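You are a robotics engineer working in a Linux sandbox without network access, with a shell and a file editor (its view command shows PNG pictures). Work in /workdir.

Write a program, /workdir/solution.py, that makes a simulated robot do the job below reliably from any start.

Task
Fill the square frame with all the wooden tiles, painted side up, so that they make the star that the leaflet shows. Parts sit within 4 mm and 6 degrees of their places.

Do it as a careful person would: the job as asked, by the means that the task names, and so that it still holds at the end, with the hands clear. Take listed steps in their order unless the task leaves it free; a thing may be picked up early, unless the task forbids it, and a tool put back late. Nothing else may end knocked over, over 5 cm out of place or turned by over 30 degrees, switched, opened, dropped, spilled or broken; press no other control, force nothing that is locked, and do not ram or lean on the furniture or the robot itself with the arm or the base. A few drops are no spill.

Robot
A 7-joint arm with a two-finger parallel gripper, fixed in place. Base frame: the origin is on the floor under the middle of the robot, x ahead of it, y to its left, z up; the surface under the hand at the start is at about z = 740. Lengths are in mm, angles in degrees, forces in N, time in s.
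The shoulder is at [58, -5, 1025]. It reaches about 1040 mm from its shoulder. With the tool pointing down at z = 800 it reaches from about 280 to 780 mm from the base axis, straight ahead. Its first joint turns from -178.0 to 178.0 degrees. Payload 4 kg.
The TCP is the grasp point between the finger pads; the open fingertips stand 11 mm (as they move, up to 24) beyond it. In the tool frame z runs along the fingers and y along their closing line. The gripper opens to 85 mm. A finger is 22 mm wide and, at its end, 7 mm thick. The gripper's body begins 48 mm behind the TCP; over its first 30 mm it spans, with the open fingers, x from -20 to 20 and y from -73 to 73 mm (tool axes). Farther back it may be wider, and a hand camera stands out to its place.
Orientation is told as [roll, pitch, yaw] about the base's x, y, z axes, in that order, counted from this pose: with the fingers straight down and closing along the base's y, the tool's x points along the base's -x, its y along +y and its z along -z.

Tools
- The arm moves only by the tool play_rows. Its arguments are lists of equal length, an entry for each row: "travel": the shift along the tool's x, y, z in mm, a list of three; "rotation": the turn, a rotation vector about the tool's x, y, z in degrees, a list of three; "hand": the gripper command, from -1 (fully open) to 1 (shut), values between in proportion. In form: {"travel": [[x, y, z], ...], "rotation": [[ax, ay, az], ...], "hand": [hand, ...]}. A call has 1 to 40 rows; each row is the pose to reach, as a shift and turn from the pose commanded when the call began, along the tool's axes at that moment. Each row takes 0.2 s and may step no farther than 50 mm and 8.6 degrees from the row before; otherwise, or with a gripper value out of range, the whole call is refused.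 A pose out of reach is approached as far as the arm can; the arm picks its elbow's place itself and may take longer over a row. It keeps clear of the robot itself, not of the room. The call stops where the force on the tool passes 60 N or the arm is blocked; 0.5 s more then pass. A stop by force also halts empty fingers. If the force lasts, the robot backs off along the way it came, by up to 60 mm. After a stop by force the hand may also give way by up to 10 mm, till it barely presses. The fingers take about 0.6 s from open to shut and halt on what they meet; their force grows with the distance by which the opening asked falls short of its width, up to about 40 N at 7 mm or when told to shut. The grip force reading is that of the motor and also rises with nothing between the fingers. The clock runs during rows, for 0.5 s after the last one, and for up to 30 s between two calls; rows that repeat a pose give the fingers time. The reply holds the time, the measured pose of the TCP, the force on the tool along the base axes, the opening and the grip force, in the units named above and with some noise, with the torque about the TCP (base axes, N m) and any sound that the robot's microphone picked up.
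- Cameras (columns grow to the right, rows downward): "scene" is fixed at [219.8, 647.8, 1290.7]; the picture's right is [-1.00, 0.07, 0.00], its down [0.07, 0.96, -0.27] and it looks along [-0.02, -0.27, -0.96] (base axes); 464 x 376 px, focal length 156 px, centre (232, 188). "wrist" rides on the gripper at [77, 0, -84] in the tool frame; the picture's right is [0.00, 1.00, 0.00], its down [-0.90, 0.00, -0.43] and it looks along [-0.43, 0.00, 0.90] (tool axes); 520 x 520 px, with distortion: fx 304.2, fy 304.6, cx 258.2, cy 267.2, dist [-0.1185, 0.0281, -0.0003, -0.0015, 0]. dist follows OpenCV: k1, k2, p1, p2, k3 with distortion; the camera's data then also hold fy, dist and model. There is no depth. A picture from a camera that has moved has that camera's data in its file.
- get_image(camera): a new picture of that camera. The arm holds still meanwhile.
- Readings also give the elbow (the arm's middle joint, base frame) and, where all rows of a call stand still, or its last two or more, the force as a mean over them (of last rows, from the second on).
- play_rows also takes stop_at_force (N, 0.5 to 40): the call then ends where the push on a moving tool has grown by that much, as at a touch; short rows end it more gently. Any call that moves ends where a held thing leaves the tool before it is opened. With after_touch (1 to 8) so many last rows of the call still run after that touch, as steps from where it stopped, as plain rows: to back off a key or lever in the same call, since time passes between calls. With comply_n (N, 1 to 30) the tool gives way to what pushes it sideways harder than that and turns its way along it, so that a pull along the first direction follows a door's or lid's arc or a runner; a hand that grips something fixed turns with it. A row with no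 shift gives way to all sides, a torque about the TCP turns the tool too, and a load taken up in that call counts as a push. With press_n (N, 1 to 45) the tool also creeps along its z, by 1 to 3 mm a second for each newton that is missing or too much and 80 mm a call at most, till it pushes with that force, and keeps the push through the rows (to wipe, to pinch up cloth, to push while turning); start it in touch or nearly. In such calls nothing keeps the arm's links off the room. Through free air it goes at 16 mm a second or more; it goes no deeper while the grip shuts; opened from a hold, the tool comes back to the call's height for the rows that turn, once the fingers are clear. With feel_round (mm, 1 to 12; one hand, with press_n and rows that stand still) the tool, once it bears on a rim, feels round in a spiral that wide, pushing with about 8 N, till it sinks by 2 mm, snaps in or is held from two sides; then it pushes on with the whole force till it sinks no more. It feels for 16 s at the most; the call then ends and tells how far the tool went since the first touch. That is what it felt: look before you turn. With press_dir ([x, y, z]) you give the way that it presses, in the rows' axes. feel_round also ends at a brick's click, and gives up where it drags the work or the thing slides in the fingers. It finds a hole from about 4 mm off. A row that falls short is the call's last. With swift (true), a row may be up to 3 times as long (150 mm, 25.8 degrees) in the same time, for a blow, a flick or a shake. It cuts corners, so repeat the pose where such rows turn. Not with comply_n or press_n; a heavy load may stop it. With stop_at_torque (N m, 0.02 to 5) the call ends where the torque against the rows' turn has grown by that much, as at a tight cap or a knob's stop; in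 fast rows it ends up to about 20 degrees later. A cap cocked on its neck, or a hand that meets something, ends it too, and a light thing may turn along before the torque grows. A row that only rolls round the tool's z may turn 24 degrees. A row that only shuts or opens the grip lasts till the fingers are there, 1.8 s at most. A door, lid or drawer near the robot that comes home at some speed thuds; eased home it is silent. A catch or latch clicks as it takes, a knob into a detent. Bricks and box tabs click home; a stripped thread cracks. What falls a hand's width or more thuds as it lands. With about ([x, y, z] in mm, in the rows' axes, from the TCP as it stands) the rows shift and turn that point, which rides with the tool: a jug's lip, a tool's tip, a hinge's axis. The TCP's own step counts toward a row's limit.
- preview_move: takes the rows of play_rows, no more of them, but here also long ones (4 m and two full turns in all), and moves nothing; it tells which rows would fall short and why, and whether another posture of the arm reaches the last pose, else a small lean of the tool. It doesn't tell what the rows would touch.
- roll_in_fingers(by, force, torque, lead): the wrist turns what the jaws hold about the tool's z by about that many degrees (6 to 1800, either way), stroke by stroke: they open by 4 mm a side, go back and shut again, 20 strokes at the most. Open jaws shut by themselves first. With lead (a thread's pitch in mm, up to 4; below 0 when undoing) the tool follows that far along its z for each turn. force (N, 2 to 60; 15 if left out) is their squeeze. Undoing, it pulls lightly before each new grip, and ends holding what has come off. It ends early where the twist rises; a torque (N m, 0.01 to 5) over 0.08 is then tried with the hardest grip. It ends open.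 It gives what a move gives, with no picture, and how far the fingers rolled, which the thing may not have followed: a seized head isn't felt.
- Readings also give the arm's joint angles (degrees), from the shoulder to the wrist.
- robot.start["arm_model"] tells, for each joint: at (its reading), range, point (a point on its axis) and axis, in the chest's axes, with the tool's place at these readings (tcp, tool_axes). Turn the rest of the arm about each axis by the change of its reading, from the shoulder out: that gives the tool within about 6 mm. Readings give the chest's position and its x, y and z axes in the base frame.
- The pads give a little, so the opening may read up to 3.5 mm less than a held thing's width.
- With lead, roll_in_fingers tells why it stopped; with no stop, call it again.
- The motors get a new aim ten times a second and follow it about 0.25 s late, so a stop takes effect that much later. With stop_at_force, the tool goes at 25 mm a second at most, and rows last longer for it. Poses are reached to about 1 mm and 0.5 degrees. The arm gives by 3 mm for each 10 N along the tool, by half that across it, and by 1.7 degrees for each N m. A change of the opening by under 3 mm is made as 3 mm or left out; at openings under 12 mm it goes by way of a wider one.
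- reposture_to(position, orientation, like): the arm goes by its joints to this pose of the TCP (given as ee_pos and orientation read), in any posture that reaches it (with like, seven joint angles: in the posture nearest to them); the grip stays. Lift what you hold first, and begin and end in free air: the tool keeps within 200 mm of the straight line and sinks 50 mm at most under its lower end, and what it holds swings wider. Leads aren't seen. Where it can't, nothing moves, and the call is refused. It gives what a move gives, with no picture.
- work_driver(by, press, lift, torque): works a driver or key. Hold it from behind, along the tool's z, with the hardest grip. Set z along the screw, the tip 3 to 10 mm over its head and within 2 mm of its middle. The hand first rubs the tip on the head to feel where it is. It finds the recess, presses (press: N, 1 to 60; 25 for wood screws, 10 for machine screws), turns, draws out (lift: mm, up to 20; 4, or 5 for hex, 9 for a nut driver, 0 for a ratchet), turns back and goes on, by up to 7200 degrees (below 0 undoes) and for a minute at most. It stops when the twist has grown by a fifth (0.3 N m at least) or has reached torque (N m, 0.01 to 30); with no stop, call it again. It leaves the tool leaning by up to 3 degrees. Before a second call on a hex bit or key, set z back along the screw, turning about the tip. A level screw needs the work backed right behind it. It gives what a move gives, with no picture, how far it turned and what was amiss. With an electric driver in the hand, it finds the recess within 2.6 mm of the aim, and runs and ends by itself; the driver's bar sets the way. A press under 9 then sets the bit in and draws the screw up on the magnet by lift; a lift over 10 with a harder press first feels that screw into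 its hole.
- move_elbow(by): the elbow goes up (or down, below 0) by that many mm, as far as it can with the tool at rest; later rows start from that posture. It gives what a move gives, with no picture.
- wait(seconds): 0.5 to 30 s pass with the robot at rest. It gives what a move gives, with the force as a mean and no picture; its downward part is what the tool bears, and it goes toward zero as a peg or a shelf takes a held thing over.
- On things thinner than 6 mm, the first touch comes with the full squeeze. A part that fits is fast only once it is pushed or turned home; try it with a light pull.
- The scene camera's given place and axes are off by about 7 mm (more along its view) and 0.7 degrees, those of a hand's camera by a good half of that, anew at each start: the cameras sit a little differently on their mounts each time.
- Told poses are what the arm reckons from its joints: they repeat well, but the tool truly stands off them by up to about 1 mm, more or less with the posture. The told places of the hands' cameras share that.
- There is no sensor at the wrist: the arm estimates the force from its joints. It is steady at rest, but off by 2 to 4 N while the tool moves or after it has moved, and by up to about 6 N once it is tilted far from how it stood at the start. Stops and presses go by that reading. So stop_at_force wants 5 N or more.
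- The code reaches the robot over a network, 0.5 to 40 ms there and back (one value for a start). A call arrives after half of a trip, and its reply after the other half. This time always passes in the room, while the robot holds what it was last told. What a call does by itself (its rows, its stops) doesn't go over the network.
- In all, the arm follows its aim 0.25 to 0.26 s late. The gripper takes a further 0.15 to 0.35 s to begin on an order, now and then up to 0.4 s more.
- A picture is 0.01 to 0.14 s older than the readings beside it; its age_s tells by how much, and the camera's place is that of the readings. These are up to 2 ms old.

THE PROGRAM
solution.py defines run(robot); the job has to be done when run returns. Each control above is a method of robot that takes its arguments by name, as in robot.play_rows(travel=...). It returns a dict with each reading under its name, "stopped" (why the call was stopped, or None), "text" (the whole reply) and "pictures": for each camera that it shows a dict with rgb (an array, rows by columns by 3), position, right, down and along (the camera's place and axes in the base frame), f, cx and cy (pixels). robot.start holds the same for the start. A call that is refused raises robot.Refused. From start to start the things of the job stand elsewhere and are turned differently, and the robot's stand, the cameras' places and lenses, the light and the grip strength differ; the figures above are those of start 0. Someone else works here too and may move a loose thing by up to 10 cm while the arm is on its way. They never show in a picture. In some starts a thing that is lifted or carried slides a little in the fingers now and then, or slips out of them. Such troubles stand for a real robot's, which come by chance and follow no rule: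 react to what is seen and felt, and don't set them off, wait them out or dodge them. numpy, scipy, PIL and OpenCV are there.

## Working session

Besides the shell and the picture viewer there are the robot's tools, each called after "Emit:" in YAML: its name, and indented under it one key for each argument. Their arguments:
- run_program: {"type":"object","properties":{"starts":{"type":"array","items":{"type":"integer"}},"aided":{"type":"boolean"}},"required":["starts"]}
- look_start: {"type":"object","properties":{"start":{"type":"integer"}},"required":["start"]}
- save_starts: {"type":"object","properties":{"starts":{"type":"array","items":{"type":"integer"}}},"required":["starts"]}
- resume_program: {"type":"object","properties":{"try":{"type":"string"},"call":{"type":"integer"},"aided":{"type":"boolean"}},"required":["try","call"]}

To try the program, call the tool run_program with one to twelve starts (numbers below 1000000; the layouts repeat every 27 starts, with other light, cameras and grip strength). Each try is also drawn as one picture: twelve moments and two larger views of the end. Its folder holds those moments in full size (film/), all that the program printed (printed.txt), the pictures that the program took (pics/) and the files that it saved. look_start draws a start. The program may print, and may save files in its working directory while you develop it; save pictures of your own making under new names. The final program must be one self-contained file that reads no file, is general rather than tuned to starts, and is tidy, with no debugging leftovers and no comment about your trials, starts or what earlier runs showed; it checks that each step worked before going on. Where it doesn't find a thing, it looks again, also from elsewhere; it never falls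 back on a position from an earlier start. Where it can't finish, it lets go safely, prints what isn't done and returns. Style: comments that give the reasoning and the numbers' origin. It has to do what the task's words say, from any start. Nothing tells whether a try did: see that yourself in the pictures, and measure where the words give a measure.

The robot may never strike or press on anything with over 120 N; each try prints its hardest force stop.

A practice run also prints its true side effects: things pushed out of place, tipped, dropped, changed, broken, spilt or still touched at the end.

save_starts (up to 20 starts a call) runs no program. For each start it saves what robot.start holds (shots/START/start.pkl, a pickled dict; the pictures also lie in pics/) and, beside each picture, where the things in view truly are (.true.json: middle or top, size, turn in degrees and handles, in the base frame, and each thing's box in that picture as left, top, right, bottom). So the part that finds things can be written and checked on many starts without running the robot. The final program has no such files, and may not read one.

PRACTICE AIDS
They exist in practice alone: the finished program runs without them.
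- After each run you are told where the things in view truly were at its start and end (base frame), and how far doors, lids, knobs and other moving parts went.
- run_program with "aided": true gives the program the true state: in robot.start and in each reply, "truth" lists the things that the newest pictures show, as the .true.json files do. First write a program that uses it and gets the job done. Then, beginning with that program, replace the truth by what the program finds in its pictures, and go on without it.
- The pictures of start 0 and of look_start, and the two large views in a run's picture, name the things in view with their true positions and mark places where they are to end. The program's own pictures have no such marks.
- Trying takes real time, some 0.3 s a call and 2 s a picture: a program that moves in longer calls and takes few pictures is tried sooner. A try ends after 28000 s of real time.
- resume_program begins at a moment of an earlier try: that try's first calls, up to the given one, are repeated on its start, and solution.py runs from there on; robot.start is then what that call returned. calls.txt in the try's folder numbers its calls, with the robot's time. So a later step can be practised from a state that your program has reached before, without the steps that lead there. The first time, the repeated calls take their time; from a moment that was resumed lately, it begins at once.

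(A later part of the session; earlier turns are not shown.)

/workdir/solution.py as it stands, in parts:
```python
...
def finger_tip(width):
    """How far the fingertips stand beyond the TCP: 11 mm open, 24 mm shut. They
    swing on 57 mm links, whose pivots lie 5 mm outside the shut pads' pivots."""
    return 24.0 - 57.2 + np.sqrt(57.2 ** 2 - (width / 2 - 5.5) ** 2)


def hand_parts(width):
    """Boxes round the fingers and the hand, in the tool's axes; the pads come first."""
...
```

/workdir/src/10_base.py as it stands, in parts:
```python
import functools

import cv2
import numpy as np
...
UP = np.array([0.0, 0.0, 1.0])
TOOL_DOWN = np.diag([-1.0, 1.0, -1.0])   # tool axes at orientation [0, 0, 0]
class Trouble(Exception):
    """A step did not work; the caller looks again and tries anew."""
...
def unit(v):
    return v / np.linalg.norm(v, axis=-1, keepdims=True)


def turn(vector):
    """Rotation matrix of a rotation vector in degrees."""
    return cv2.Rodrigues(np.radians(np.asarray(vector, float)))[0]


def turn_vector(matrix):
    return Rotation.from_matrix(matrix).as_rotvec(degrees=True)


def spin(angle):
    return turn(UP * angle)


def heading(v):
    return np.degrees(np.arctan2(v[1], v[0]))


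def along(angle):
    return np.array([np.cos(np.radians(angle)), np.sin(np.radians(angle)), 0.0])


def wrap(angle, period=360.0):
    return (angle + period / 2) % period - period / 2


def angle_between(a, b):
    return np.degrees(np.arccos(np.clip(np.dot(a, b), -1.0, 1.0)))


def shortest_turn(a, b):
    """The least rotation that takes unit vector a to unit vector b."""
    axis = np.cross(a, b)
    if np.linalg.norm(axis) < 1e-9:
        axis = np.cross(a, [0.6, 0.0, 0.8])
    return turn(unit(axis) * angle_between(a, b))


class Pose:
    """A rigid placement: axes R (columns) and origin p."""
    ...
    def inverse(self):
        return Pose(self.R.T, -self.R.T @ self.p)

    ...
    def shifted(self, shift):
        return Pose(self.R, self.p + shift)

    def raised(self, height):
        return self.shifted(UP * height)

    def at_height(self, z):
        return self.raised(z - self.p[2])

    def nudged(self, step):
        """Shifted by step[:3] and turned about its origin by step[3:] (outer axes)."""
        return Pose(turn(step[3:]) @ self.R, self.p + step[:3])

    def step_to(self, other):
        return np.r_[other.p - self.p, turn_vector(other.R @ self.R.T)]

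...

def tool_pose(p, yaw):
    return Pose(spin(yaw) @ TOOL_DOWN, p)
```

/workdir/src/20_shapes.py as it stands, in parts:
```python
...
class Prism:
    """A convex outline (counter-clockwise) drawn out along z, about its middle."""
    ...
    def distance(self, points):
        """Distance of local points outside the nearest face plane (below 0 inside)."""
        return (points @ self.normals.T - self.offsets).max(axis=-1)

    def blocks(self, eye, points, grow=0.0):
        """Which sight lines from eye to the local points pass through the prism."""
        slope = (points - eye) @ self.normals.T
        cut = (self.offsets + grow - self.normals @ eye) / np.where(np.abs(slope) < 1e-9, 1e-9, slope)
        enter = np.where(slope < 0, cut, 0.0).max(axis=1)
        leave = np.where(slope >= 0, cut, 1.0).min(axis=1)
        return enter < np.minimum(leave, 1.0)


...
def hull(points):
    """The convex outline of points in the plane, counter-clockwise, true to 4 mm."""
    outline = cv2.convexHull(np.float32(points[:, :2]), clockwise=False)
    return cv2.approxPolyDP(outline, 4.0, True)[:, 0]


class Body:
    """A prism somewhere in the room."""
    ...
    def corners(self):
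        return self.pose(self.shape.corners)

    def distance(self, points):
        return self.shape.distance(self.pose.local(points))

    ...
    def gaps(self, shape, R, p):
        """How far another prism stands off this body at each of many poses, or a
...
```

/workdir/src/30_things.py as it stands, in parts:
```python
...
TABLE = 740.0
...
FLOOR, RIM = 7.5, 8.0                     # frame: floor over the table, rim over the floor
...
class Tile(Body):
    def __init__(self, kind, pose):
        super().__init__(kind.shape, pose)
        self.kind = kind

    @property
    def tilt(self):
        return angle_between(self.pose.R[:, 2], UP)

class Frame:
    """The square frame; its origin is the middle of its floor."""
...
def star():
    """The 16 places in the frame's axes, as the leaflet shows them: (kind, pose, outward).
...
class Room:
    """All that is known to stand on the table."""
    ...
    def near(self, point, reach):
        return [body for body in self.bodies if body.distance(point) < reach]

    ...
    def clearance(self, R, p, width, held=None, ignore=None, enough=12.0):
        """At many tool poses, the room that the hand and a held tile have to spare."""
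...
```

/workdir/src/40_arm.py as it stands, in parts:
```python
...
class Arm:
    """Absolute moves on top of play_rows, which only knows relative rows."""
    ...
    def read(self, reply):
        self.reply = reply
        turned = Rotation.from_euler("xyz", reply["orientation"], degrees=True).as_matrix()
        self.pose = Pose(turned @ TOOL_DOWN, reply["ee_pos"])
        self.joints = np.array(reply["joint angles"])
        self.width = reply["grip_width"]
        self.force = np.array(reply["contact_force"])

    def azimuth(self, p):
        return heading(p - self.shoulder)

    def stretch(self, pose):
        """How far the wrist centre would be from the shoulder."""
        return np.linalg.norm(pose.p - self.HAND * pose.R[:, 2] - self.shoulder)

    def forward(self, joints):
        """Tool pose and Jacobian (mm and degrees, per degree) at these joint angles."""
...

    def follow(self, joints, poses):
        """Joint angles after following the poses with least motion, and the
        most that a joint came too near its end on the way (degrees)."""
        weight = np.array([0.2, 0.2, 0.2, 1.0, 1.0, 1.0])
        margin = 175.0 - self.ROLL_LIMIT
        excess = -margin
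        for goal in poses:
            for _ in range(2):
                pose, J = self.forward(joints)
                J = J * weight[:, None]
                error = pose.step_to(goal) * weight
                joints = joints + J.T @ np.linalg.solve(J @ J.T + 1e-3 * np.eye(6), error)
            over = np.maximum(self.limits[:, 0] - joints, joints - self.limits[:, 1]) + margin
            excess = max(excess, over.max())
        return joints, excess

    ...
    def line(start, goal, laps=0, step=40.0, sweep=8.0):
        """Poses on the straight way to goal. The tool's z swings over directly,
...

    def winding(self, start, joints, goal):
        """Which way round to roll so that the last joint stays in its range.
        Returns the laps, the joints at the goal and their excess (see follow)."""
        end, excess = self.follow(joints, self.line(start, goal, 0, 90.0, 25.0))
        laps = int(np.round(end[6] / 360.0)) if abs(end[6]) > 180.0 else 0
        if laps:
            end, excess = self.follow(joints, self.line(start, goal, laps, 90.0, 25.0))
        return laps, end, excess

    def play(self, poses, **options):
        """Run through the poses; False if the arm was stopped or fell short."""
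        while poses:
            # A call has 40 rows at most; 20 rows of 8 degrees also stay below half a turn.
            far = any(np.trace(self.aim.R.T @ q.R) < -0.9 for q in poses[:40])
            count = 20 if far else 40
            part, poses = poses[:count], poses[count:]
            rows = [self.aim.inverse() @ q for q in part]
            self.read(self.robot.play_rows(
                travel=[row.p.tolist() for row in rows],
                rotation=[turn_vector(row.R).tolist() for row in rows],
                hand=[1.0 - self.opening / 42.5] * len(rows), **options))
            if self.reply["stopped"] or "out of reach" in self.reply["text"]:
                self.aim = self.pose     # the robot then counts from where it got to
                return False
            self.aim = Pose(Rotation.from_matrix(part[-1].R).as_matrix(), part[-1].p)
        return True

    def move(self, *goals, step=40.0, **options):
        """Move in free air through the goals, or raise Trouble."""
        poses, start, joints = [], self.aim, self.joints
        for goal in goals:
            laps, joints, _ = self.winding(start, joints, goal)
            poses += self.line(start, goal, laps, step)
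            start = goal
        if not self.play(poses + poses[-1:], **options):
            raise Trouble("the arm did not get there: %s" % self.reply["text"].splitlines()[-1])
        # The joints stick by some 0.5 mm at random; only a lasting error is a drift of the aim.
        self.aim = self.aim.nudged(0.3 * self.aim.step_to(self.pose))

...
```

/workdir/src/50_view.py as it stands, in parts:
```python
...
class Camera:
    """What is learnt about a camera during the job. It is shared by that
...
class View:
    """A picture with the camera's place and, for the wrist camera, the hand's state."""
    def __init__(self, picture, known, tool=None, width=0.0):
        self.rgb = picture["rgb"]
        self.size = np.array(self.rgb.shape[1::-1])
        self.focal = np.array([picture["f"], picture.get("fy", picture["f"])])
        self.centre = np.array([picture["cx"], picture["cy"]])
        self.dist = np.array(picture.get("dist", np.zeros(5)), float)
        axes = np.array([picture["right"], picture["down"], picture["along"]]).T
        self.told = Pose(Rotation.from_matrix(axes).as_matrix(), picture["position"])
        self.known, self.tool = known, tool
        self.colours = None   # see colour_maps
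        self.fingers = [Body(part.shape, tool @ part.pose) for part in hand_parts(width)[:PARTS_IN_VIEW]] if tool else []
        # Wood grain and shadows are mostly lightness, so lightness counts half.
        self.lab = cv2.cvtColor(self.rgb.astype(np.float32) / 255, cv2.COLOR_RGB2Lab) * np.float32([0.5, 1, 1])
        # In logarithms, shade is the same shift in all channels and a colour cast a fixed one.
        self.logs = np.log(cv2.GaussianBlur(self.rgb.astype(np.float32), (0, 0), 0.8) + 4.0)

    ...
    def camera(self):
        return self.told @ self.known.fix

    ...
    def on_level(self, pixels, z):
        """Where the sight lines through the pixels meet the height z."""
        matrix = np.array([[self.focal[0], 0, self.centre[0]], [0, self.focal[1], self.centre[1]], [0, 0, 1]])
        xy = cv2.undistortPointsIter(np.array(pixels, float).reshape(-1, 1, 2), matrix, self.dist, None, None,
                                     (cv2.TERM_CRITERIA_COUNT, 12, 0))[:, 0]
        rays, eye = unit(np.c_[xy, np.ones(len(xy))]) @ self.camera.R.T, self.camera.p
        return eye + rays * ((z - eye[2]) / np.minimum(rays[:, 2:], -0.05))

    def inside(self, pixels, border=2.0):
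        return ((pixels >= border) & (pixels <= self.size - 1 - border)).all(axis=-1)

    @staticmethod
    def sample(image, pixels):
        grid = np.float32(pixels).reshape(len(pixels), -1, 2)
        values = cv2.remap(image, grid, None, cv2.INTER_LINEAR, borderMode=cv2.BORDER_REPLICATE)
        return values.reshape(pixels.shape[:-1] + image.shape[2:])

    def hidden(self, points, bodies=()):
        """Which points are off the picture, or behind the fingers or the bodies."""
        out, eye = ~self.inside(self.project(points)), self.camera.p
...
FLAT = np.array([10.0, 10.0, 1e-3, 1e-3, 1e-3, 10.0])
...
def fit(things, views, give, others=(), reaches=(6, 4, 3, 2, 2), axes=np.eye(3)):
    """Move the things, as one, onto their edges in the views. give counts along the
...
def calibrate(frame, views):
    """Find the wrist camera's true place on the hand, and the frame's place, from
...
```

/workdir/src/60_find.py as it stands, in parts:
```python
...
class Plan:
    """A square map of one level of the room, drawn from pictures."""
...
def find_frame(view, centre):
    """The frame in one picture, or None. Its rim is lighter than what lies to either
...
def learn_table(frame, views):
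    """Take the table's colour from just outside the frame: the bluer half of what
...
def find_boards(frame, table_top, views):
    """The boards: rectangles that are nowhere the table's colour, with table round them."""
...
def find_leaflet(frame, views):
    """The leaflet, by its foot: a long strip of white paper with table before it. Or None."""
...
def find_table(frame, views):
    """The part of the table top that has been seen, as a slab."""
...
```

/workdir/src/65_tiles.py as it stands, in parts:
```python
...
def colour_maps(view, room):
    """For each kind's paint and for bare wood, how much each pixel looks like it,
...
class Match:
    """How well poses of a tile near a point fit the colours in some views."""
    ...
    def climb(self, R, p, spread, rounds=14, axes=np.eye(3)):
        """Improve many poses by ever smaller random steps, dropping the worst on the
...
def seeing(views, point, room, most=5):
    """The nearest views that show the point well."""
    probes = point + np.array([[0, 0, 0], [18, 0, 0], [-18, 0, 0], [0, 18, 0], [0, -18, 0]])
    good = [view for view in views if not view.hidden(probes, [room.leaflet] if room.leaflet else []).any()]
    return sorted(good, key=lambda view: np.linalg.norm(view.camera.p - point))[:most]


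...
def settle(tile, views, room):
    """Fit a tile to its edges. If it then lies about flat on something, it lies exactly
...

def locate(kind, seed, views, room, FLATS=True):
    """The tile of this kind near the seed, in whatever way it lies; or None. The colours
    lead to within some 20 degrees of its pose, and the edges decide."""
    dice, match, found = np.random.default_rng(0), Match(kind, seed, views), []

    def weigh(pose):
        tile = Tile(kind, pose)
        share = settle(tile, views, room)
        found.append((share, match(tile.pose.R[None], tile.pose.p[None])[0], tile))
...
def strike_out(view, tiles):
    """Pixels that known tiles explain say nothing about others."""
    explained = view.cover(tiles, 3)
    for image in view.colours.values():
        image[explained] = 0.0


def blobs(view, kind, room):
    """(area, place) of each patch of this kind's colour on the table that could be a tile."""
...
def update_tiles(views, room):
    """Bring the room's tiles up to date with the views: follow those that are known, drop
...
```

```bash
cd /workdir; python3 - <<'E'
p='/workdir/src/65_tiles.py'; s=open(p).read()
s=s.replace(", FLATS=True","").replace(" * FLATS","")
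s+='''

def strays(view, room, point, reach):
    """Does the view show tile colours near the point that no known tile explains?"""
    view.colours = colour_maps(view, room)
    strike_out(view, room.tiles + view.fingers)
    return any(area > 300.0 and np.linalg.norm((place - point)[:2]) < reach
               for kind in KINDS for area, place in blobs(view, kind, room))


def follow_frame(views, room):
    """Fit the frame, with the tiles in it, to the views. It seems to stand a little
    differently in each posture of the arm. False if it isn't where it was."""
    things = [room.frame] + room.framed
    before = [thing.pose for thing in things]
    for thing, pose in zip(things, before):
        thing.pose = pose.raised(TABLE + FLOOR - before[0].p[2])
    bodies = [body for view in views for body in view.held] + room.tiles
    fit(things, views, FLAT + [0, 0, 0.15, 0, 0, 0], bodies)
    share = fit([Frame(room.frame.pose)], views, FLAT / 100, bodies, (2,))
    note("frame share %.2f" % share, before[0].step_to(room.frame.pose).round(2))
    if share < 0.55:
        for thing, pose in zip(things, before):
            thing.pose = pose
    return share >= 0.55


def follow_held(tile, view, room):
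    """Fit the held tile. The pads keep it centred and square to them, so it can only
    have slid along them or swung about their line. False if it isn't made out."""
    axes, start, others = view.tool.R, tile.pose, []
    share = fit([tile], [view], [3.0, 0.5, 0.1, 0.02, 0.02, 0.5], others, axes=axes)
    slid = Tile(tile.kind, start)
    if share < 0.8:
        view.colours = colour_maps(view, room)
        strike_out(view, room.tiles)
        R, p = np.tile(start.R, (100, 1, 1)), np.tile(start.p, (100, 1))
        slid.pose = Match(tile.kind, start.p, [view]).climb(R, p, [4.0, 0.0, 3.0, 0.0, 8.0, 0.0], 10, axes)[0]
    slid_share = fit([slid], [view], [8.0, 0.3, 8.0, 0.1, 8.0, 0.5], others, axes=axes)
    note("held %.2f %.2f" % (share, slid_share), *[np.r_[(d := start.step_to(t.pose))[:3] @ axes, d[3:] @ axes].round(2) for t in (tile, slid)])
    if slid_share > share + 0.08:
        tile.pose, share = slid.pose, slid_share
    return share > 0.5
'''
s=s.replace("strike_out(view, room.tiles + view.fingers)","strike_out(view, room.tiles + view.held)")
open(p,'w').write(s)
p='/workdir/src/50_view.py'; s=open(p).read()
s=s.replace('''        self.colours = None   # see colour_maps
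''','''        self.held = []        # the tile in the hand, if any
        self.colours = None   # see colour_maps
''')
open(p,'w').write(s)

p='/workdir/src/40_arm.py'; s=open(p).read()
s=s.replace('''    def stretch(self, pose):
        """How far the wrist centre would be from the shoulder."""
        return np.linalg.norm(pose.p - self.HAND * pose.R[:, 2] - self.shoulder)
''','''    def spare_reach(self, R, p):
        """How much farther from the shoulder the wrist centre could be, at one tool pose or many."""
        return self.REACH - np.linalg.norm(p - self.HAND * R[..., 2] - self.shoulder, axis=-1)

    def awkward(self, R, p):
        """0 where the last joint is well inside its range, rising to 1 at its ends,
        which it meets when the camera points toward the robot."""
        side = heading(-R[..., 0].T) - self.azimuth(p)
        return np.clip(1.0 - np.abs(wrap(side - 15.0)) / 70.0, 0.0, 1.0)
''')
s=s.replace("return heading(p - self.shoulder)","return heading((p - self.shoulder).T)")
a=s.index('    def winding'); b=s.index('    def play')
s=s[:a]+'''    def legs(self, start, joints, stops):
        """The straight legs (from, to, laps) through the stops, each rolling the way
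        that keeps the last joint in range, and the joints at the end. None if there is none."""
        legs = []
        for goal in stops:
            end, excess = self.follow(joints, self.line(start, goal, 0, 80.0, 20.0))
            laps = int(np.sign(end[6])) if abs(end[6]) > self.ROLL_LIMIT else 0
            if laps:
                end, excess = self.follow(joints, self.line(start, goal, laps, 80.0, 20.0))
            if excess > max(self.excess(joints), 0.0) + 0.5 or self.spare_reach(goal.R, goal.p) < -3.0:
                return None, joints
            legs.append((start, goal, laps))
            start, joints = goal, end
        return legs, joints

'''+s[b:]
a=s.index('    def follow'); b=s.index('    @staticmethod')
s=s[:a]+'''    def excess(self, joints):
        """By how many degrees a joint is too near its end."""
        return np.maximum(self.limits[:, 0] - joints, joints - self.limits[:, 1]).max() + 175.0 - self.ROLL_LIMIT

    def follow(self, joints, poses):
        """Joint angles after following the poses with least motion, as the robot
        does, and their worst excess on the way."""
        weight, excess = np.array([0.2, 0.2, 0.2, 1.0, 1.0, 1.0]), -np.inf
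        for goal in poses:
            for _ in range(2):
                pose, J = self.forward(joints)
                J = J * weight[:, None]
                error = pose.step_to(goal) * weight
                joints = joints + J.T @ np.linalg.solve(J @ J.T + 1e-3 * np.eye(6), error)
            excess = max(excess, self.excess(joints))
        return joints, excess

'''+s[b:]
a=s.index('    def move')
s=s[:a]+'''    def travel(self, legs):
        """Move along legs in free air, or raise Trouble. A repeated row keeps each corner sharp."""
        poses = [pose for start, goal, laps in legs for pose in self.line(start, goal, laps) + [goal]]
        if not self.play(poses):
            raise Trouble("the arm did not get there: %s" % (self.reply["stopped"] or "out of reach"))
        # The joints stick by some 0.5 mm at random; only a lasting error is a drift of the aim.
        self.aim = self.aim.nudged(0.3 * self.aim.step_to(self.pose))

    def creep(self, *stops, step=5.0, force=8.0):
        """Move slowly through the stops; False if the hand meets something on the way."""
        poses = [pose for start, goal in zip((self.aim,) + stops, stops) for pose in self.line(start, goal, 0, step, step)]
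        return self.play(poses + poses[-1:], stop_at_force=force)

    def set_opening(self, opening):
        if opening != self.opening:
            self.opening = opening
            self.play([self.aim])

    def view_pose(self, target, height, side, back=0.0):
        """Tool over the target, with the camera turned by side from pointing at the robot
        and drawn back by back; it leans in from the robot's side where it would not reach upright."""
        azimuth = self.azimuth(target)
        for lean in range(0, 50, 2):
            R = turn(along(azimuth - 90.0) * lean) @ spin(azimuth + side) @ TOOL_DOWN
            pose = Pose(R, target + R @ [back, 0.0, -height])
            if self.spare_reach(pose.R, pose.p) > 15.0:
                break
        return pose
'''
open(p,'w').write(s)
p='/workdir/src/10_base.py'; s=open(p).read()
s=s[:s.index('def tool_pose')]+'''def stack(poses):
    """Poses as arrays of axes and of origins."""
    return np.array([pose.R for pose in poses]).reshape(-1, 3, 3), np.array([pose.p for pose in poses]).reshape(-1, 3)
'''
s=s.replace("import functools\n","import functools\nimport itertools\n")
open(p,'w').write(s)
E
cat > src/70_plan.py <<'E'


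# ---------------------------------------------------------------- planning

DEPTH = 6.0       # of the fingertips down a tile's side; its neighbours end 5 to 8 mm under its top
LET_GO = 7.0      # the opening grows by this to release, little enough for the neighbours
STAND_OFF = 55.0  # the last look at a tile is from this far back along the fingers
FLIGHT = TABLE + 95.0   # lowest TCP height on the way: a held tile then clears those on the boards


class Grasp:
    """A way to take a tile: hold is the tool's pose in the tile's axes."""

    def __init__(self, tile, hold, width, opening, cost):
        self.tile, self.hold, self.width, self.opening, self.cost = tile, hold, width, opening, cost

    @property
    def pose(self):
        return self.tile.pose @ self.hold

    @property
    def stand_off(self):
        return self.pose @ Pose(p=-STAND_OFF * UP)


def grasps(tile, room, arm, for_laying):
    """The ways to take a tile that are in reach and touch nothing else. A grip for
    laying is shallow, centred, on the painted side and nearly square to the tile."""
    found, (kind, normal) = [], (tile.kind, tile.pose.R[:, 2])
    upper = normal if normal[2] >= 0 or for_laying else -normal
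    for middle, closing, width, demerit in kind.grips:
        y, by_faces = tile.pose.R @ closing, closing[2] > 0.5
        if abs(y[2]) > 0.85 or (for_laying and demerit):
            continue
        straight = unit(y * y[2] - UP) if by_faces else -upper
        if for_laying:
            choices = itertools.product(range(-24, 25, 6), (0.0, -1.8), (0.0,))
        else:
            choices = itertools.product(range(-90, 91, 8 if by_faces else 6), (0.0, 3.0), (0.0, -5.0, 5.0))
        poses, costs = [], []
        for pitch, deeper, aside in choices:
            z = turn(y * pitch) @ straight
            lean = angle_between(z, -UP)
            anchor = tile.pose(middle) + (-5.0 * z if by_faces else upper * (kind.height / 2 - DEPTH))
            for sign in (1, -1) * int(lean < 76.0):
                R = np.array([np.cross(sign * y, z), sign * y, z]).T
                poses.append(Pose(R, anchor + R @ [aside, 0.0, deeper - finger_tip(width)]))
                costs.append(demerit + lean / 80.0 + abs(aside) / 12.0
                             + (abs(pitch) / 12.0 - deeper if for_laying else -deeper / 15.0))
        R, p = stack(poses)
        costs = np.array(costs) + arm.awkward(R, p)
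        left = np.flatnonzero(arm.spare_reach(R, p) > 0)
        left = left[room.clearance(R[left], p[left], width, ignore=tile) > 0.3]
        # Open wide where there is room, to allow for errors; else only just enough.
        for extra, demerit in ((17.0, 0.0), (11.0, 0.4), (6.0, 1.2)):
            opening = min(width + extra, 85.0)
            spare = room.clearance(R[left], p[left], opening, ignore=tile)
            for i, gap in zip(left[spare > 1.0], spare[spare > 1.0]):
                found.append(Grasp(tile, tile.pose.inverse() @ poses[i], width, opening,
                                   costs[i] + demerit + max(4.0 - gap, 0.0) / 4.0))
            left = left[spare <= 1.0]
    return found


def route(room, arm, start, joints, goal, width, held=None):
    """Legs of a clear way, up, across and down, and the joints at its end; None if none is found."""
    need = min(room.clearance(*stack([start, goal]), width, held).min(), 8.0) - 0.5
    for rise, inward in ((0, 0), (35, 0), (35, 70), (100, 0), (100, 140), (200, 140)):
        stops = []
        for pose in (start, goal):
            stop = pose.at_height(max(start.p[2], goal.p[2], FLIGHT) + rise)
            toward_robot = -along(arm.azimuth(stop.p))
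            stop = stop.shifted(toward_robot * inward)
            for _ in range(3):
                stop = stop.shifted(toward_robot * max(-arm.spare_reach(stop.R, stop.p), 0.0))
            stops.append(stop)
        stops = [b for a, b in zip([start] + stops, stops + [goal]) if np.abs(a.step_to(b)).max() > 1e-6] or [goal]
        legs, end = arm.legs(start, joints, stops)
        if legs is None:
            break
        poses = [pose for a, b, laps in legs for pose in arm.line(a, b, laps, 10.0, 5.0)]
        if room.clearance(*stack(poses), width, held).min() >= need:
            return legs, end
    return None, joints


def approach(room, arm, grasp):
    """The joints at the grasp if the hand can get there from where it is, else None."""
    way_in = arm.line(grasp.stand_off, grasp.pose, 0, 8.0)
    if room.clearance(*stack(way_in), grasp.opening).min() < 0.5:
        return None
    legs, joints = route(room, arm, arm.aim, arm.joints, grasp.stand_off, arm.opening)
    return joints if legs and arm.legs(grasp.stand_off, joints, [grasp.pose])[0] else None


def hover_height(room):
    """How high over the frame's floor a tile waits for the last look before it goes in."""
    return max([RIM] + [tile.corners[:, 2].max() - room.frame.pose.p[2] for tile in room.framed]) + 10.0


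def plan_laying(tile, places, room, arm):
    """A grasp and a place (the tile's pose in the frame's axes) such that the tile
    can go straight in. None if it has to be set down and gripped anew first."""
    options = [(grasp, place @ Pose(spin(angle))) for grasp in grasps(tile, room, arm, True)
               for place in places for angle in range(0, 360, tile.kind.period)]
    if not options:
        return None
    R, p = stack([room.frame.pose @ place @ grasp.hold for grasp, place in options])
    rise, widths = hover_height(room), np.array([grasp.width for grasp, _ in options])
    # The fingers may stop on a neighbour with the tile 3 mm over the floor; it is well down its slot by then.
    spare = np.minimum.reduce([room.clearance(R, p + 3.0 * UP, widths[0] + more, ignore=tile) for more in (0.0, LET_GO)])
    free = room.clearance(R, p + rise * UP, widths[0], ignore=tile, enough=25.0)
    twist = [np.linalg.norm(turn_vector(grasp.pose.R.T @ axes)) for (grasp, _), axes in zip(options, R)]
    cost = np.array([grasp.cost for grasp, _ in options]) + arm.awkward(R, p) + np.array(twist) / 500.0 - free / 25.0
    cost[(spare < 0.5) | (arm.spare_reach(R, p + rise * UP) < 0)] = np.inf
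    joints = {}
    for i in [i for i in np.argsort(cost) if cost[i] < np.inf][:25]:
        grasp, place = options[i]
        if grasp not in joints:
            joints[grasp] = approach(room, arm, grasp)
        if joints[grasp] is not None and arm.legs(grasp.stand_off, joints[grasp], [Pose(R[i], p[i]).raised(rise)])[0]:
            return grasp, place
    return None


class Release:
    """The best slant at which to let go of a held tile over a flat top. A tile comes to rest
    on the face that the plumb line from its middle passes through, so a hand that leans
    far enough tips it from its side, or from its back, to lie painted side up.
    down is the plumb line in the tool's axes; height is that of the TCP over the top."""

    SLANTS = np.array([turn(along(angle) * lean) @ UP for angle in range(0, 360, 15) for lean in np.arange(3.0, 79.0, 2.5)])

    def __init__(self, kind, hold, width):
        shape = kind.shape
        downs = np.vstack([-hold.R[2], UP, self.SLANTS])
        plumb = downs @ hold.R.T
        # How far inside each face's outline the plumb line passes, in degrees.
        inside = np.full((len(downs), len(shape.faces)), np.inf)
        for a, b, face, _ in shape.edges:
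            inside[:, face] = np.minimum(inside[:, face], plumb @ unit(np.cross(shape.corners[a], shape.corners[b])))
        face, sure = inside.argmax(axis=1), np.degrees(np.arcsin(inside.max(axis=1)))
        fall = np.degrees(np.arccos(np.clip((plumb * shape.normals[face]).sum(axis=1), -1, 1)))
        tile_low = (downs @ hold.local(shape.corners).T).max(axis=1)
        hand_low = np.max([(downs @ part.corners.T).max(axis=1) + margin + 1.0 for opening in (width, width + LET_GO)
                           for part, margin in zip(hand_parts(round(opening)), HAND_MARGINS)], axis=0)
        drop = np.maximum(hand_low - tile_low, 0.0)
        to_go = np.choose(np.minimum(face, 2), [12.0, 0.0, 6.0])   # on its back, done, on its side
        cost = to_go + fall / 40.0 + drop / 5.0 + np.maximum(18.0 - sure, 0.0) / 4.0 + (1.0 - downs[:, 2]) / 2.0
        cost[(drop > 6.0) | (downs[:, 2] < 0.2)] = 99.0
        best = cost.argmin()
        self.cost, self.down, self.fall = cost[best], downs[best], fall[best]
        self.height = tile_low[best] + drop[best]
        self.kind, self.hold, self.width = kind, hold, width


def plan_setting(release, room, arm, start, joints, ignore=None):
    """The tool's pose for setting a tile down on a free spot in easy reach, or None."""
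    cells = Plan(room.frame.pose.p, 560.0, 16.0, TABLE).points.reshape(-1, 3)
    reach = np.linalg.norm((cells - arm.shoulder)[:, :2], axis=1)
    cells = cells[(reach > 400.0) & (reach < arm.REACH - 45.0)]
    radius = release.kind.shape.radius + release.fall / 4.0
    spots = []
    for base in [room.table] + room.boards + room.frame.bodies[:1]:
        top = base.corners[0, 2]
        # It has to lie well within its base, most of all the table, and clear of what stands on that.
        spare = -base.shape.outline_distance(base.pose.local(cells)) - (radius + 25.0 if base is room.table else radius - 15.0)
        for body in room.bodies:
            if body is not ignore and body.corners[:, 2].max() > top + 2.0:
                spare = np.minimum(spare, -radius + Prism(hull(body.corners), 1.0).outline_distance(cells))
        spots += [(np.linalg.norm(cell - room.frame.pose.p) / 300.0 - min(gap, 25.0) / 12.0, np.r_[cell[:2], top])
                  for cell, gap in zip(cells, spare) if gap > 3.0]
    spots = sorted(spots, key=lambda spot: spot[0])[:150:2]
    slant, held = shortest_turn(release.down, -UP), Tile(release.kind, release.hold.inverse())
    poses, cost = [], []
    for (merit, spot), angle in itertools.product(spots, range(0, 360, 20)):
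        R = spin(angle) @ slant
        poses.append(Pose(R, np.r_[(spot - R @ held.pose.p)[:2], spot[2] + release.height]))
        cost.append(merit + np.linalg.norm(turn_vector(start.R.T @ R)) / 400.0)
    if not poses:
        return None
    R, p = stack(poses)
    opened = release.width + LET_GO
    spare = np.minimum(room.clearance(R, p + 7.0 * UP, opened, ignore=ignore),
                       room.clearance(R, p - 40.0 * R[..., 2], opened, ignore=ignore) + 3.0)
    cost = np.array(cost) + arm.awkward(R, p) - spare / 4.0
    cost[(spare < 7.0) | (arm.spare_reach(R, p) < 10.0)] = np.inf
    for i in [i for i in np.argsort(cost) if cost[i] < np.inf][:120]:
        legs, end = arm.legs(start, joints, [poses[i].raised(30.0), poses[i]])
        if legs and arm.excess(end) < -4.0:
            return poses[i]
    return None


def plan_fetching(tile, room, arm):
    """The grasp that brings a tile nearest to lying painted side up on a free spot; or None."""
    options = grasps(tile, room, arm, False)
    costs = [grasp.cost + Release(tile.kind, grasp.hold, grasp.width).cost for grasp in options]
    for i in np.argsort(costs)[:40]:
        grasp = options[i]
        joints = approach(room, arm, grasp)
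        release = Release(tile.kind, grasp.hold, grasp.width)
        if joints is not None and plan_setting(release, room, arm, grasp.stand_off, joints, tile):
            note("fetch: cost %.1f, of it release %.1f, fall %.0f" % (costs[i], release.cost, release.fall), grasp.width, grasp.pose.R[:, 2].round(2), release.down.round(2))
            return grasp
    return None


def plan_entry(kind, goal, room):
    """Poses that take a tile down into its slot, and its least room on the way. Just
    over each level of neighbours it moves to where it clears them best, if need be right
    up against the taller ones that it is already between. At the floor it slides home."""
    floor, span = room.frame.pose.p[2], np.arange(-4.2, 4.3, 0.3)
    steps = np.array(list(itertools.product(span, span, np.arange(-2.0, 2.1, 0.5))))
    R = Rotation.from_euler("z", steps[:, 2], degrees=True).as_matrix() @ goal.R
    p = goal.p + steps * [1, 1, 0]
    astray = np.hypot(steps[:, 0], steps[:, 1]) + np.radians(np.abs(steps[:, 2])) * kind.shape.radius
    levels = {}
    for body in room.near(goal.p, kind.shape.radius + 8.0):
        top = round((body.corners[:, 2].max() - floor) / 2.0) * 2.0
        if top > 2.0 and body.gaps(kind.shape, *stack([goal]))[0] < 8.0:
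            levels[top] = np.minimum(levels.get(top, np.inf), body.gaps(kind.shape, R, p))
    way, passed, least = [], np.full(len(p), np.inf), np.inf
    for top in sorted(levels, reverse=True):
        best = np.argmax(np.minimum(levels[top], 2.0) + 3.0 * np.minimum(passed - 0.3, 0.0) - 0.1 * astray)
        way.append((Pose(R[best], p[best]), top + 2.5))
        passed, least = np.minimum(passed, levels[top]), min(least, levels[top][best])
    best = np.argmax(3.0 * np.minimum(passed - 0.3, 0.0) - astray)
    return way + [(Pose(R[best], p[best]), 0.0)], least
E
python3 - <<'E'
p='/workdir/src/20_shapes.py'; s=open(p).read()
s=s.replace('''    def blocks(self, eye, points, grow=0.0):
        """Which''','''    def outline_distance(self, points):
        """The same, seen along z."""
        return (points @ self.normals[2:].T - self.offsets[2:]).max(axis=-1)

    def blocks(self, eye, points, grow=0.0):
        """Which''',1)
open(p,'w').write(s)
E
cat > src/80_job.py <<'E'


# ----------------------------------------------------------------- the job

class Job:
    def __init__(self, robot):
        self.robot, self.arm, self.camera = robot, Arm(robot), Camera()
        self.room = None
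        self.grasp = None    # while a tile is held
        self.source = None   # the tool's pose where that tile was taken

    # ---- moving and looking

    @property
    def held(self):
        """The held tile in the tool's axes."""
        return self.grasp and Tile(self.grasp.tile.kind, self.grasp.hold.inverse())

    def go(self, goal):
        arm = self.arm
        if self.room:
            legs, _ = route(self.room, arm, arm.aim, arm.joints, goal, arm.width, self.held)
        else:
            legs, _ = arm.legs(arm.aim, arm.joints, [goal])
        if not legs:
            raise Trouble("no clear way to %s" % goal.p.round())
        arm.travel(legs)

    def picture(self):
        view = View(self.robot.get_image(camera="wrist")["pictures"]["wrist"], self.camera, self.arm.pose, round(self.arm.width))
        if self.grasp:
            view.held = [Tile(self.held.kind, self.arm.pose @ self.held.pose)]
        return view

    def pictures(self, poses):
        """A picture from each of the poses that the arm can get to."""
        views = []
        for pose in poses:
            if not self.room or self.room.clearance(*stack([pose]), 85.0)[0] > 8.0:
                try:
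                    self.go(pose)
                    views.append(self.picture())
                except Trouble as trouble:
                    note("skipped a view:", trouble)
        return views

    def circle(self, point, height, sides, back=0.0):
        """Poses that look at a point from these sides, beginning with the nearer end."""
        if abs(self.arm.joints[6] - 170.0 - sides[0] * 0.85) > abs(self.arm.joints[6] - 170.0 - sides[-1] * 0.85):
            sides = sides[::-1]
        return [self.arm.view_pose(point, height, side, back) for side in sides]

    def find_the_frame(self):
        """Find the frame and calibrate the wrist camera on it. The scene camera tells where
        to look first; failing that, the hand sweeps the table in front of the robot."""
        arm = self.arm
        scene = View(self.robot.get_image(camera="scene")["pictures"]["scene"], Camera())
        middle = scene.on_level([scene.centre], TABLE)[0]
        guess = find_frame(scene, middle)
        sweep = [np.r_[arm.shoulder[:2], TABLE] + along(arm.azimuth(middle) + turned) * 520.0 for turned in (0, -30, -60, 25)]
        for point in [guess.pose.p] * bool(guess) + sweep:
            for view in self.pictures([arm.view_pose(point, 260.0, -30.0)]):
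                frame = find_frame(view, point)
                if not frame:
                    continue
                views = self.pictures([arm.view_pose(frame.pose.p, height, side)
                                       for height, side in ((150, -30), (120, -115), (150, -205), (120, -295))])
                frame = views and find_frame(views[0], frame.pose.p)
                if frame and len(views) > 2 and calibrate(frame, views) > 0.7:
                    learn_table(frame, views)
                    note("camera", self.camera.fix.p.round(2), "frame", frame.pose.p.round(1), round(frame.pose.yaw, 1))
                    return frame, views
                self.camera.fix = Pose()
        raise Trouble("the frame was not found")

    def survey(self, frame, views=(), wider=False):
        """Look over the table to both sides of the frame and take stock."""
        arm = self.arm
        azimuth = arm.azimuth(frame.pose.p)
        ahead = azimuth + wrap(frame.pose.yaw - azimuth, 90.0)
        if wider:
            stations = ((-420, 90, -280), (-200, 120, -150), (-300, -110, -40), (0, -110, -60), (300, -110, -40), (200, 120, -170), (400, 90, -260))
        else:
            stations = ((200, -40, -295), (370, -30, -265), (330, 0, -170), (370, -20, -70), (170, -30, -35),
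                        (-170, -30, -35), (-370, -20, -60), (-330, 0, -170), (-370, -40, -260), (-190, -40, -290))
        views = list(views) + self.pictures([arm.view_pose(frame.pose.p + along(ahead + 90.0) * left + along(ahead) * far, 250.0 + 40.0 * wider, side)
                                             for left, far, side in stations])
        if self.room is None:
            self.room = Room(frame)
            self.room.table = find_table(frame, views)
            # A wall may stand at any edge of the table, except toward the robot.
            ring = [arm.shoulder + along(angle) * 380.0 for angle in range(0, 360, 30)]
            self.room.bounds = Body(Prism(hull(np.vstack([self.room.table.corners, ring])), 4000.0), Pose())
        room = self.room
        if not wider or len(room.boards) < 2:
            room.boards = max(find_boards(frame, room.table, views), room.boards, key=len)
        if not wider or not room.leaflet:
            room.leaflet = find_leaflet(frame, views) or room.leaflet
        for kind, place in update_tiles(views, room):
            if self.missing(kind) > 0 and all(tile.distance(place) > 12.0 for tile in room.tiles):
                self.look_closely(place)
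        # A fifth tile of a kind is one that has left its old place unseen.
        for kind in KINDS:
            for tile in [tile for tile in room.tiles if tile.kind is kind and self.missing(kind) < 0]:
                self.look_closely(tile.pose.p)

    def missing(self, kind):
        return 4 - sum(tile.kind is kind for tile in self.room.tiles)

    def look_closely(self, point, height=100.0):
        """Look at a place from three sides and bring the tiles there up to date."""
        room, point = self.room, np.r_[point[:2], TABLE + 25.0]
        self.arm.set_opening(85.0)
        views = self.pictures(self.circle(point, height, (-50, -165, -280), 35.0))
        if len(seeing(views, point, room)) < 3:
            views += self.pictures(self.circle(point, height + 50.0, (-105, -225)))
        if np.linalg.norm(point - room.frame.pose.p) < 130.0 and views and not follow_frame(views, room):
            self.refind_frame()
        return update_tiles(views, room)

    def refind_frame(self):
        """The frame has been moved: find it again, and keep what lies in it with it."""
        room = self.room
        for side in (-60.0, -180.0, -290.0):
            for view in self.pictures([self.arm.view_pose(room.frame.pose.p, 280.0, side)]):
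                found = find_frame(view, room.frame.pose.p)
                if found and fit([found], [view], FLAT, room.tiles) > 0.6:
                    yaw = room.frame.pose.yaw + wrap(found.pose.yaw - room.frame.pose.yaw, 90.0)
                    motion = Pose(spin(yaw), found.pose.p) @ room.frame.pose.inverse()
                    for thing in room.framed + [room.frame]:
                        thing.pose = motion @ thing.pose
                    return
        raise Trouble("the frame was not found again")

    def take_stock(self, point):
        """After something unforeseen at this point: look there, then ever wider till all tiles are known."""
        unexplained = self.look_closely(point)
        if any(self.missing(kind) for kind in KINDS):
            unexplained = self.look_closely(point, 210.0)
        for kind, place in unexplained:
            if self.missing(kind) > 0:
                self.look_closely(place)
        for wider in (False, True):
            if any(self.missing(kind) for kind in KINDS):
                self.survey(self.room.frame, wider=wider)

    # ---- handling tiles

    def take(self, grasp):
        """Pick a tile up, after a last look at it and its surroundings."""
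        arm, room, tile = self.arm, self.room, grasp.tile
        self.focus = tile.pose.p
        self.go(grasp.stand_off)
        view = self.picture()
        view.colours = colour_maps(view, room)
        before = tile.pose
        share = settle(tile, [view], room)
        note("take", tile.kind.name, tile.pose.p.round(1), "share %.2f" % share, before.step_to(tile.pose).round(1))
        if share < 0.55:
            tile.pose = before
            raise Trouble("the %s is not where it was" % tile.kind.name)
        if strays(view, room, tile.pose.p, 75.0):
            raise Trouble("something new lies by the %s" % tile.kind.name)
        arm.set_opening(grasp.opening)
        if not arm.creep(grasp.pose @ Pose(p=-30.0 * UP), grasp.pose):
            raise Trouble("the fingers met something on the way to the %s" % tile.kind.name)
        self.source = arm.aim
        # The fingers centre the tile between them, wherever along them it lies.
        grasp.hold = grasp.hold @ Pose(p=grasp.pose.local(arm.pose.p) * [1, 0, 1])
        arm.set_opening(0.0)
        note("width", arm.width, grasp.width, arm.reply["grasp_force"])
        if abs(arm.width - grasp.width + 0.5) > 3.5:
            arm.set_opening(grasp.opening)
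            raise Trouble("the grip on the %s is %.0f mm wide" % (tile.kind.name, arm.width))
        room.tiles.remove(tile)
        self.grasp = grasp
        lifted = arm.aim.raised(20.0)
        if not arm.creep(lifted, force=15.0) or not arm.play(arm.line(lifted, grasp.stand_off if False else lifted.raised(20.0), 0, 10.0)):
            raise Trouble("the %s did not come up" % tile.kind.name)

    def check_hold(self):
        """A picture in which the held tile has been measured; raises Trouble if it is gone."""
        if self.arm.width < self.grasp.width - 12.0:
            raise Trouble("the tile has slipped out")
        view = self.picture()
        made_out = follow_held(view.held[0], view, self.room)
        if made_out:
            self.grasp.hold = view.held[0].pose.inverse() @ view.tool
        return view, made_out

    def let_go(self, back):
        """Open a little and draw the fingers back along themselves."""
        arm, tile = self.arm, self.grasp.tile
        tile.pose = arm.pose @ self.held.pose
        self.room.tiles.append(tile)
        self.grasp, self.focus = None, tile.pose.p
        arm.set_opening(min(arm.width + LET_GO, 85.0))
        start = arm.aim
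        arm.play(arm.line(start, start @ Pose(p=-15.0 * UP), 0, 5.0) + arm.line(start @ Pose(p=-15.0 * UP), start @ Pose(p=-back * UP), 0, 20.0))
        return tile

    def set_down(self):
        """Put the held tile on a free spot, as near to painted side up as the hold allows."""
        arm, room, grasp = self.arm, self.room, self.grasp
        self.check_hold()
        release = Release(grasp.tile.kind, grasp.hold, grasp.width)
        pose = plan_setting(release, room, arm, arm.aim, arm.joints)
        if pose is None:
            raise Trouble("no free spot for the %s" % grasp.tile.kind.name)
        note("set down", pose.p.round(), "fall %.0f cost %.1f" % (release.fall, release.cost), release.down.round(2))
        self.go(pose.raised(30.0))
        arm.creep(pose.raised(10.0))
        touched = not arm.creep(pose.raised(0.3), step=2.0, force=6.0)
        note("  touched", touched, (arm.pose.p - pose.p).round(1))
        tile = self.let_go(45.0)
        room.tiles.remove(tile)
        self.go(arm.aim.raised(40.0))
        self.take_stock(tile.pose.p)

    def lay(self, place):
        """Lower the held tile into its place, steering by one picture that shows both."""
        arm, room, grasp = self.arm, self.room, self.grasp
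        kind = grasp.tile.kind
        for attempt in range(4):
            self.go((room.frame.pose @ place @ grasp.hold).raised(hover_height(room) + 3.0 * attempt))
            view, made_out = self.check_hold()
            self.focus = room.frame.pose.p
            if not made_out:
                raise Trouble("the held %s was not made out" % kind.name)
            if not follow_frame([view], room):
                raise Trouble("the frame is not where it was")
            if strays(view, room, room.frame.pose(place.p), 70.0):
                raise Trouble("something new lies in the frame")
            way, least = plan_entry(kind, room.frame.pose @ place, room)
            if least < 0.2:
                raise Trouble("the slot for the %s is too narrow" % kind.name)
            # It goes down till it nearly lies on the floor, or the fingers nearly on its neighbours.
            home, lifts = way[-1][0] @ grasp.hold, np.arange(0.4, 12.0, 0.4)
            clear = np.minimum(*[room.clearance(*stack([home.raised(z) for z in lifts]), grasp.width + more) for more in (0.0, LET_GO)])
            lift = lifts[np.argmax(clear > 0.6)]
            if lift > 5.5 or clear.max() <= 0.6:
                raise Trouble("the %s sits too deep in the fingers" % kind.name)
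            stops = []
            for (pose, height), (before, _) in zip(way, way[:1] + way):
                stops += [(each @ grasp.hold).raised(max(height, lift)) for each in (before, pose)]
            arm.creep(stops[0].at_height(arm.aim.p[2]), stops[0], step=3.0)
            error = stops[0].step_to(arm.pose)
            entered = arm.creep(*stops[1:], step=1.6, force=6.0)
            high = (arm.pose @ self.held.pose).p[2] - way[-1][0].p[2]
            note("lay", kind.name, "least %.1f lift %.1f" % (least, lift), "err", error.round(2), stops[-1].step_to(arm.pose).round(2), entered, "high %.1f" % high, arm.force)
            if high < lift + 2.0:
                break
            arm.creep(arm.aim.at_height(stops[0].p[2] + 5.0), force=20.0)
        else:
            raise Trouble("the %s does not go in" % kind.name)
        tile = self.let_go(65.0)
        tile.pose = way[-1][0]
        self.check_laid(tile)

    def check_laid(self, tile):
        """Measure the tile just laid and those that it may have pushed."""
        room = self.room
        self.arm.set_opening(85.0)
        view = self.picture()
        view.colours = colour_maps(view, room)
        if not follow_frame([view], room):
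            raise Trouble("the frame is not where it was")
        for each in sorted(room.framed, key=lambda other: other is not tile):
            if np.linalg.norm(each.pose.p - tile.pose.p) < 75.0 and seeing([view], each.pose.p, room):
                before = each.pose
                share = settle(each, [view], room)
                note("  laid" if each is tile else "  next", each.kind.name[:5], "share %.2f" % share, before.step_to(each.pose).round(2))
                if share < 0.5 or each.tilt > 1.0:
                    each.pose = before
                    raise Trouble("a %s does not lie as it should" % each.kind.name)

    # ---- the order of the work

    def progress(self):
        """The places still open, as (kind, pose in the frame's axes), and the tiles not in a place."""
        room, places, loose = self.room, [], list(self.room.tiles)
        for kind, pose, outward in star():
            for tile in loose:
                local = room.frame.pose.inverse() @ tile.pose
                # The task allows 4 mm and 6 degrees; the rest is kept for errors of measuring.
                if (tile.kind is kind and tile.tilt < 2.0 and np.linalg.norm(local.p - pose.p) < 3.5
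                        and abs(wrap(local.yaw - pose.yaw, kind.period)) < 4.0):
                    loose.remove(tile)
                    break
            else:
                places.append((kind, pose.shifted(outward)))
        return places, loose

    def step(self, places, loose):
        """Lay one tile of the leaflet's present step, or bring one nearer to being laid."""
        arm, room = self.arm, self.room
        kind = places[0][0]
        # A tile that lies astray in the frame is in the way of all others, so it goes first.
        tiles = [tile for tile in loose if tile in room.framed] or [tile for tile in loose if tile.kind is kind]
        tiles.sort(key=lambda tile: (tile.tilt > 2.0, np.linalg.norm(tile.pose.p - room.frame.pose.p)))
        for tile in tiles:
            if tile.tilt > 2.0 and not tile.examined:
                self.look_closely(tile.pose.p)
                for each in room.near(tile.pose.p, 15.0):
                    each.examined = True
                return
            plan = tile.kind is kind and plan_laying(tile, [pose for each, pose in places if each is kind], room, arm)
            if plan:
                self.take(plan[0])
                return self.lay(plan[1])
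        for tile in tiles:
            grasp = plan_fetching(tile, room, arm)
            if grasp:
                self.take(grasp)
                return self.set_down()
        raise Trouble("no %s can be taken" % kind.name)

    def get_clear(self):
        """After trouble: put down what the hand still holds, and lift the hand off the work."""
        arm = self.arm
        if self.grasp and arm.width < self.grasp.width - 12.0:
            self.grasp, self.focus = None, arm.pose.p
        if self.grasp:
            try:
                arm.creep(arm.aim.raised(max(FLIGHT - arm.aim.p[2], 1.0)), force=20.0)
                self.set_down()
            except Trouble as trouble:
                note("trouble:", trouble)
        if self.grasp and arm.width > self.grasp.width - 12.0:
            self.go(self.source.raised(40.0))
            arm.creep(self.source, step=3.0, force=6.0)
            self.let_go(45.0)
        self.grasp = None
        if arm.aim.p[2] < FLIGHT:
            arm.creep(arm.aim @ Pose(p=-40.0 * UP), force=20.0)

    def work(self):
        frame, views = self.find_the_frame()
        self.focus = frame.pose.p
        self.survey(frame, views)
        if any(self.missing(kind) for kind in KINDS):
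            self.survey(frame, wider=True)
        troubles = 0
        for _ in range(90):
            places, loose = self.progress()
            try:
                if not places:
                    self.look_closely(self.room.frame.pose.p, 130.0)
                    if not self.progress()[0]:
                        return
                else:
                    self.step(places, loose)
            except Trouble as trouble:
                note("TROUBLE:", trouble)
                troubles += 1
                if troubles > 12:
                    raise
                self.get_clear()
                self.take_stock(self.focus)


def run(robot):
    job = Job(robot)
    try:
        job.work()
    except Trouble as trouble:
        print("Stopped:", trouble)
    if job.room:
        places, _ = job.progress()
        print("Not laid: " + ", ".join(kind.name for kind, _ in places) if places else "The star is complete.")
E
python3 - <<'E'
p='/workdir/src/30_things.py'; s=open(p).read()
s=s.replace('''        self.kind = kind

    @property
    def tilt''','''        self.kind = kind
        self.examined = False   # from close by and from several sides

    @property
    def tilt''')
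open(p,'w').write(s)
E
cat > my/harness.py <<'E'


# ======== development harness
import pickle, time, traceback, copy
_LOG, _CALLS, _STATE = [], [], {}
def note(*words):
    with np.printoptions(precision=2, suppress=True, linewidth=200):
        _LOG.append("[%d %.0f] " % (len(_CALLS), _STATE.get('t', 0)) + " ".join(str(w) for w in words))
class _Spy:
    def __init__(self, robot):
        self._r, self.start, self.Refused = robot, robot.start, robot.Refused
    def __getattr__(self, name):
        def call(**kw):
            r = getattr(self._r, name)(**kw)
            c = {k: v for k, v in r.items() if k != 'pictures'}
            c['pictures'] = {k: {a: b for a, b in v.items() if a != 'rgb'} for k, v in (r.get('pictures') or {}).items()}
            _CALLS.append((name, kw, c)); _STATE['t'] = r.get('t', _STATE.get('t', 0))
            return r
        return call
_run = run
def run(robot):
    t0 = time.process_time()
    try:
        _run(_Spy(robot))
    except Exception:
        note(traceback.format_exc()); print(traceback.format_exc()[-600:])
    n = [l for l in _LOG if 'TROUBLE' in l]
    print('t', _STATE.get('t'), 'cpu %.0f' % (time.process_time() - t0), 'troubles', len(n), '|'.join(l.replace('TROUBLE: ', '') for l in n)[:400])
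    open('log.txt', 'w').write('\n'.join(_LOG) + '\n')
    pickle.dump(({k: v for k, v in robot.start.items() if k != 'pictures'}, _CALLS), open('calls.pkl', 'wb'))
E
cat > build.sh <<'E'
#!/bin/bash
cd /workdir
cat src/*.py > solution.py
[ "$1" = final ] || cat my/harness.py >> solution.py
python3 -m pyflakes solution.py 2>/dev/null; python3 -c "import ast;ast.parse(open('/workdir/solution.py').read())"; wc -l solution.py
E
chmod +x build.sh; ./build.sh
```

```text
1745 solution.py
```

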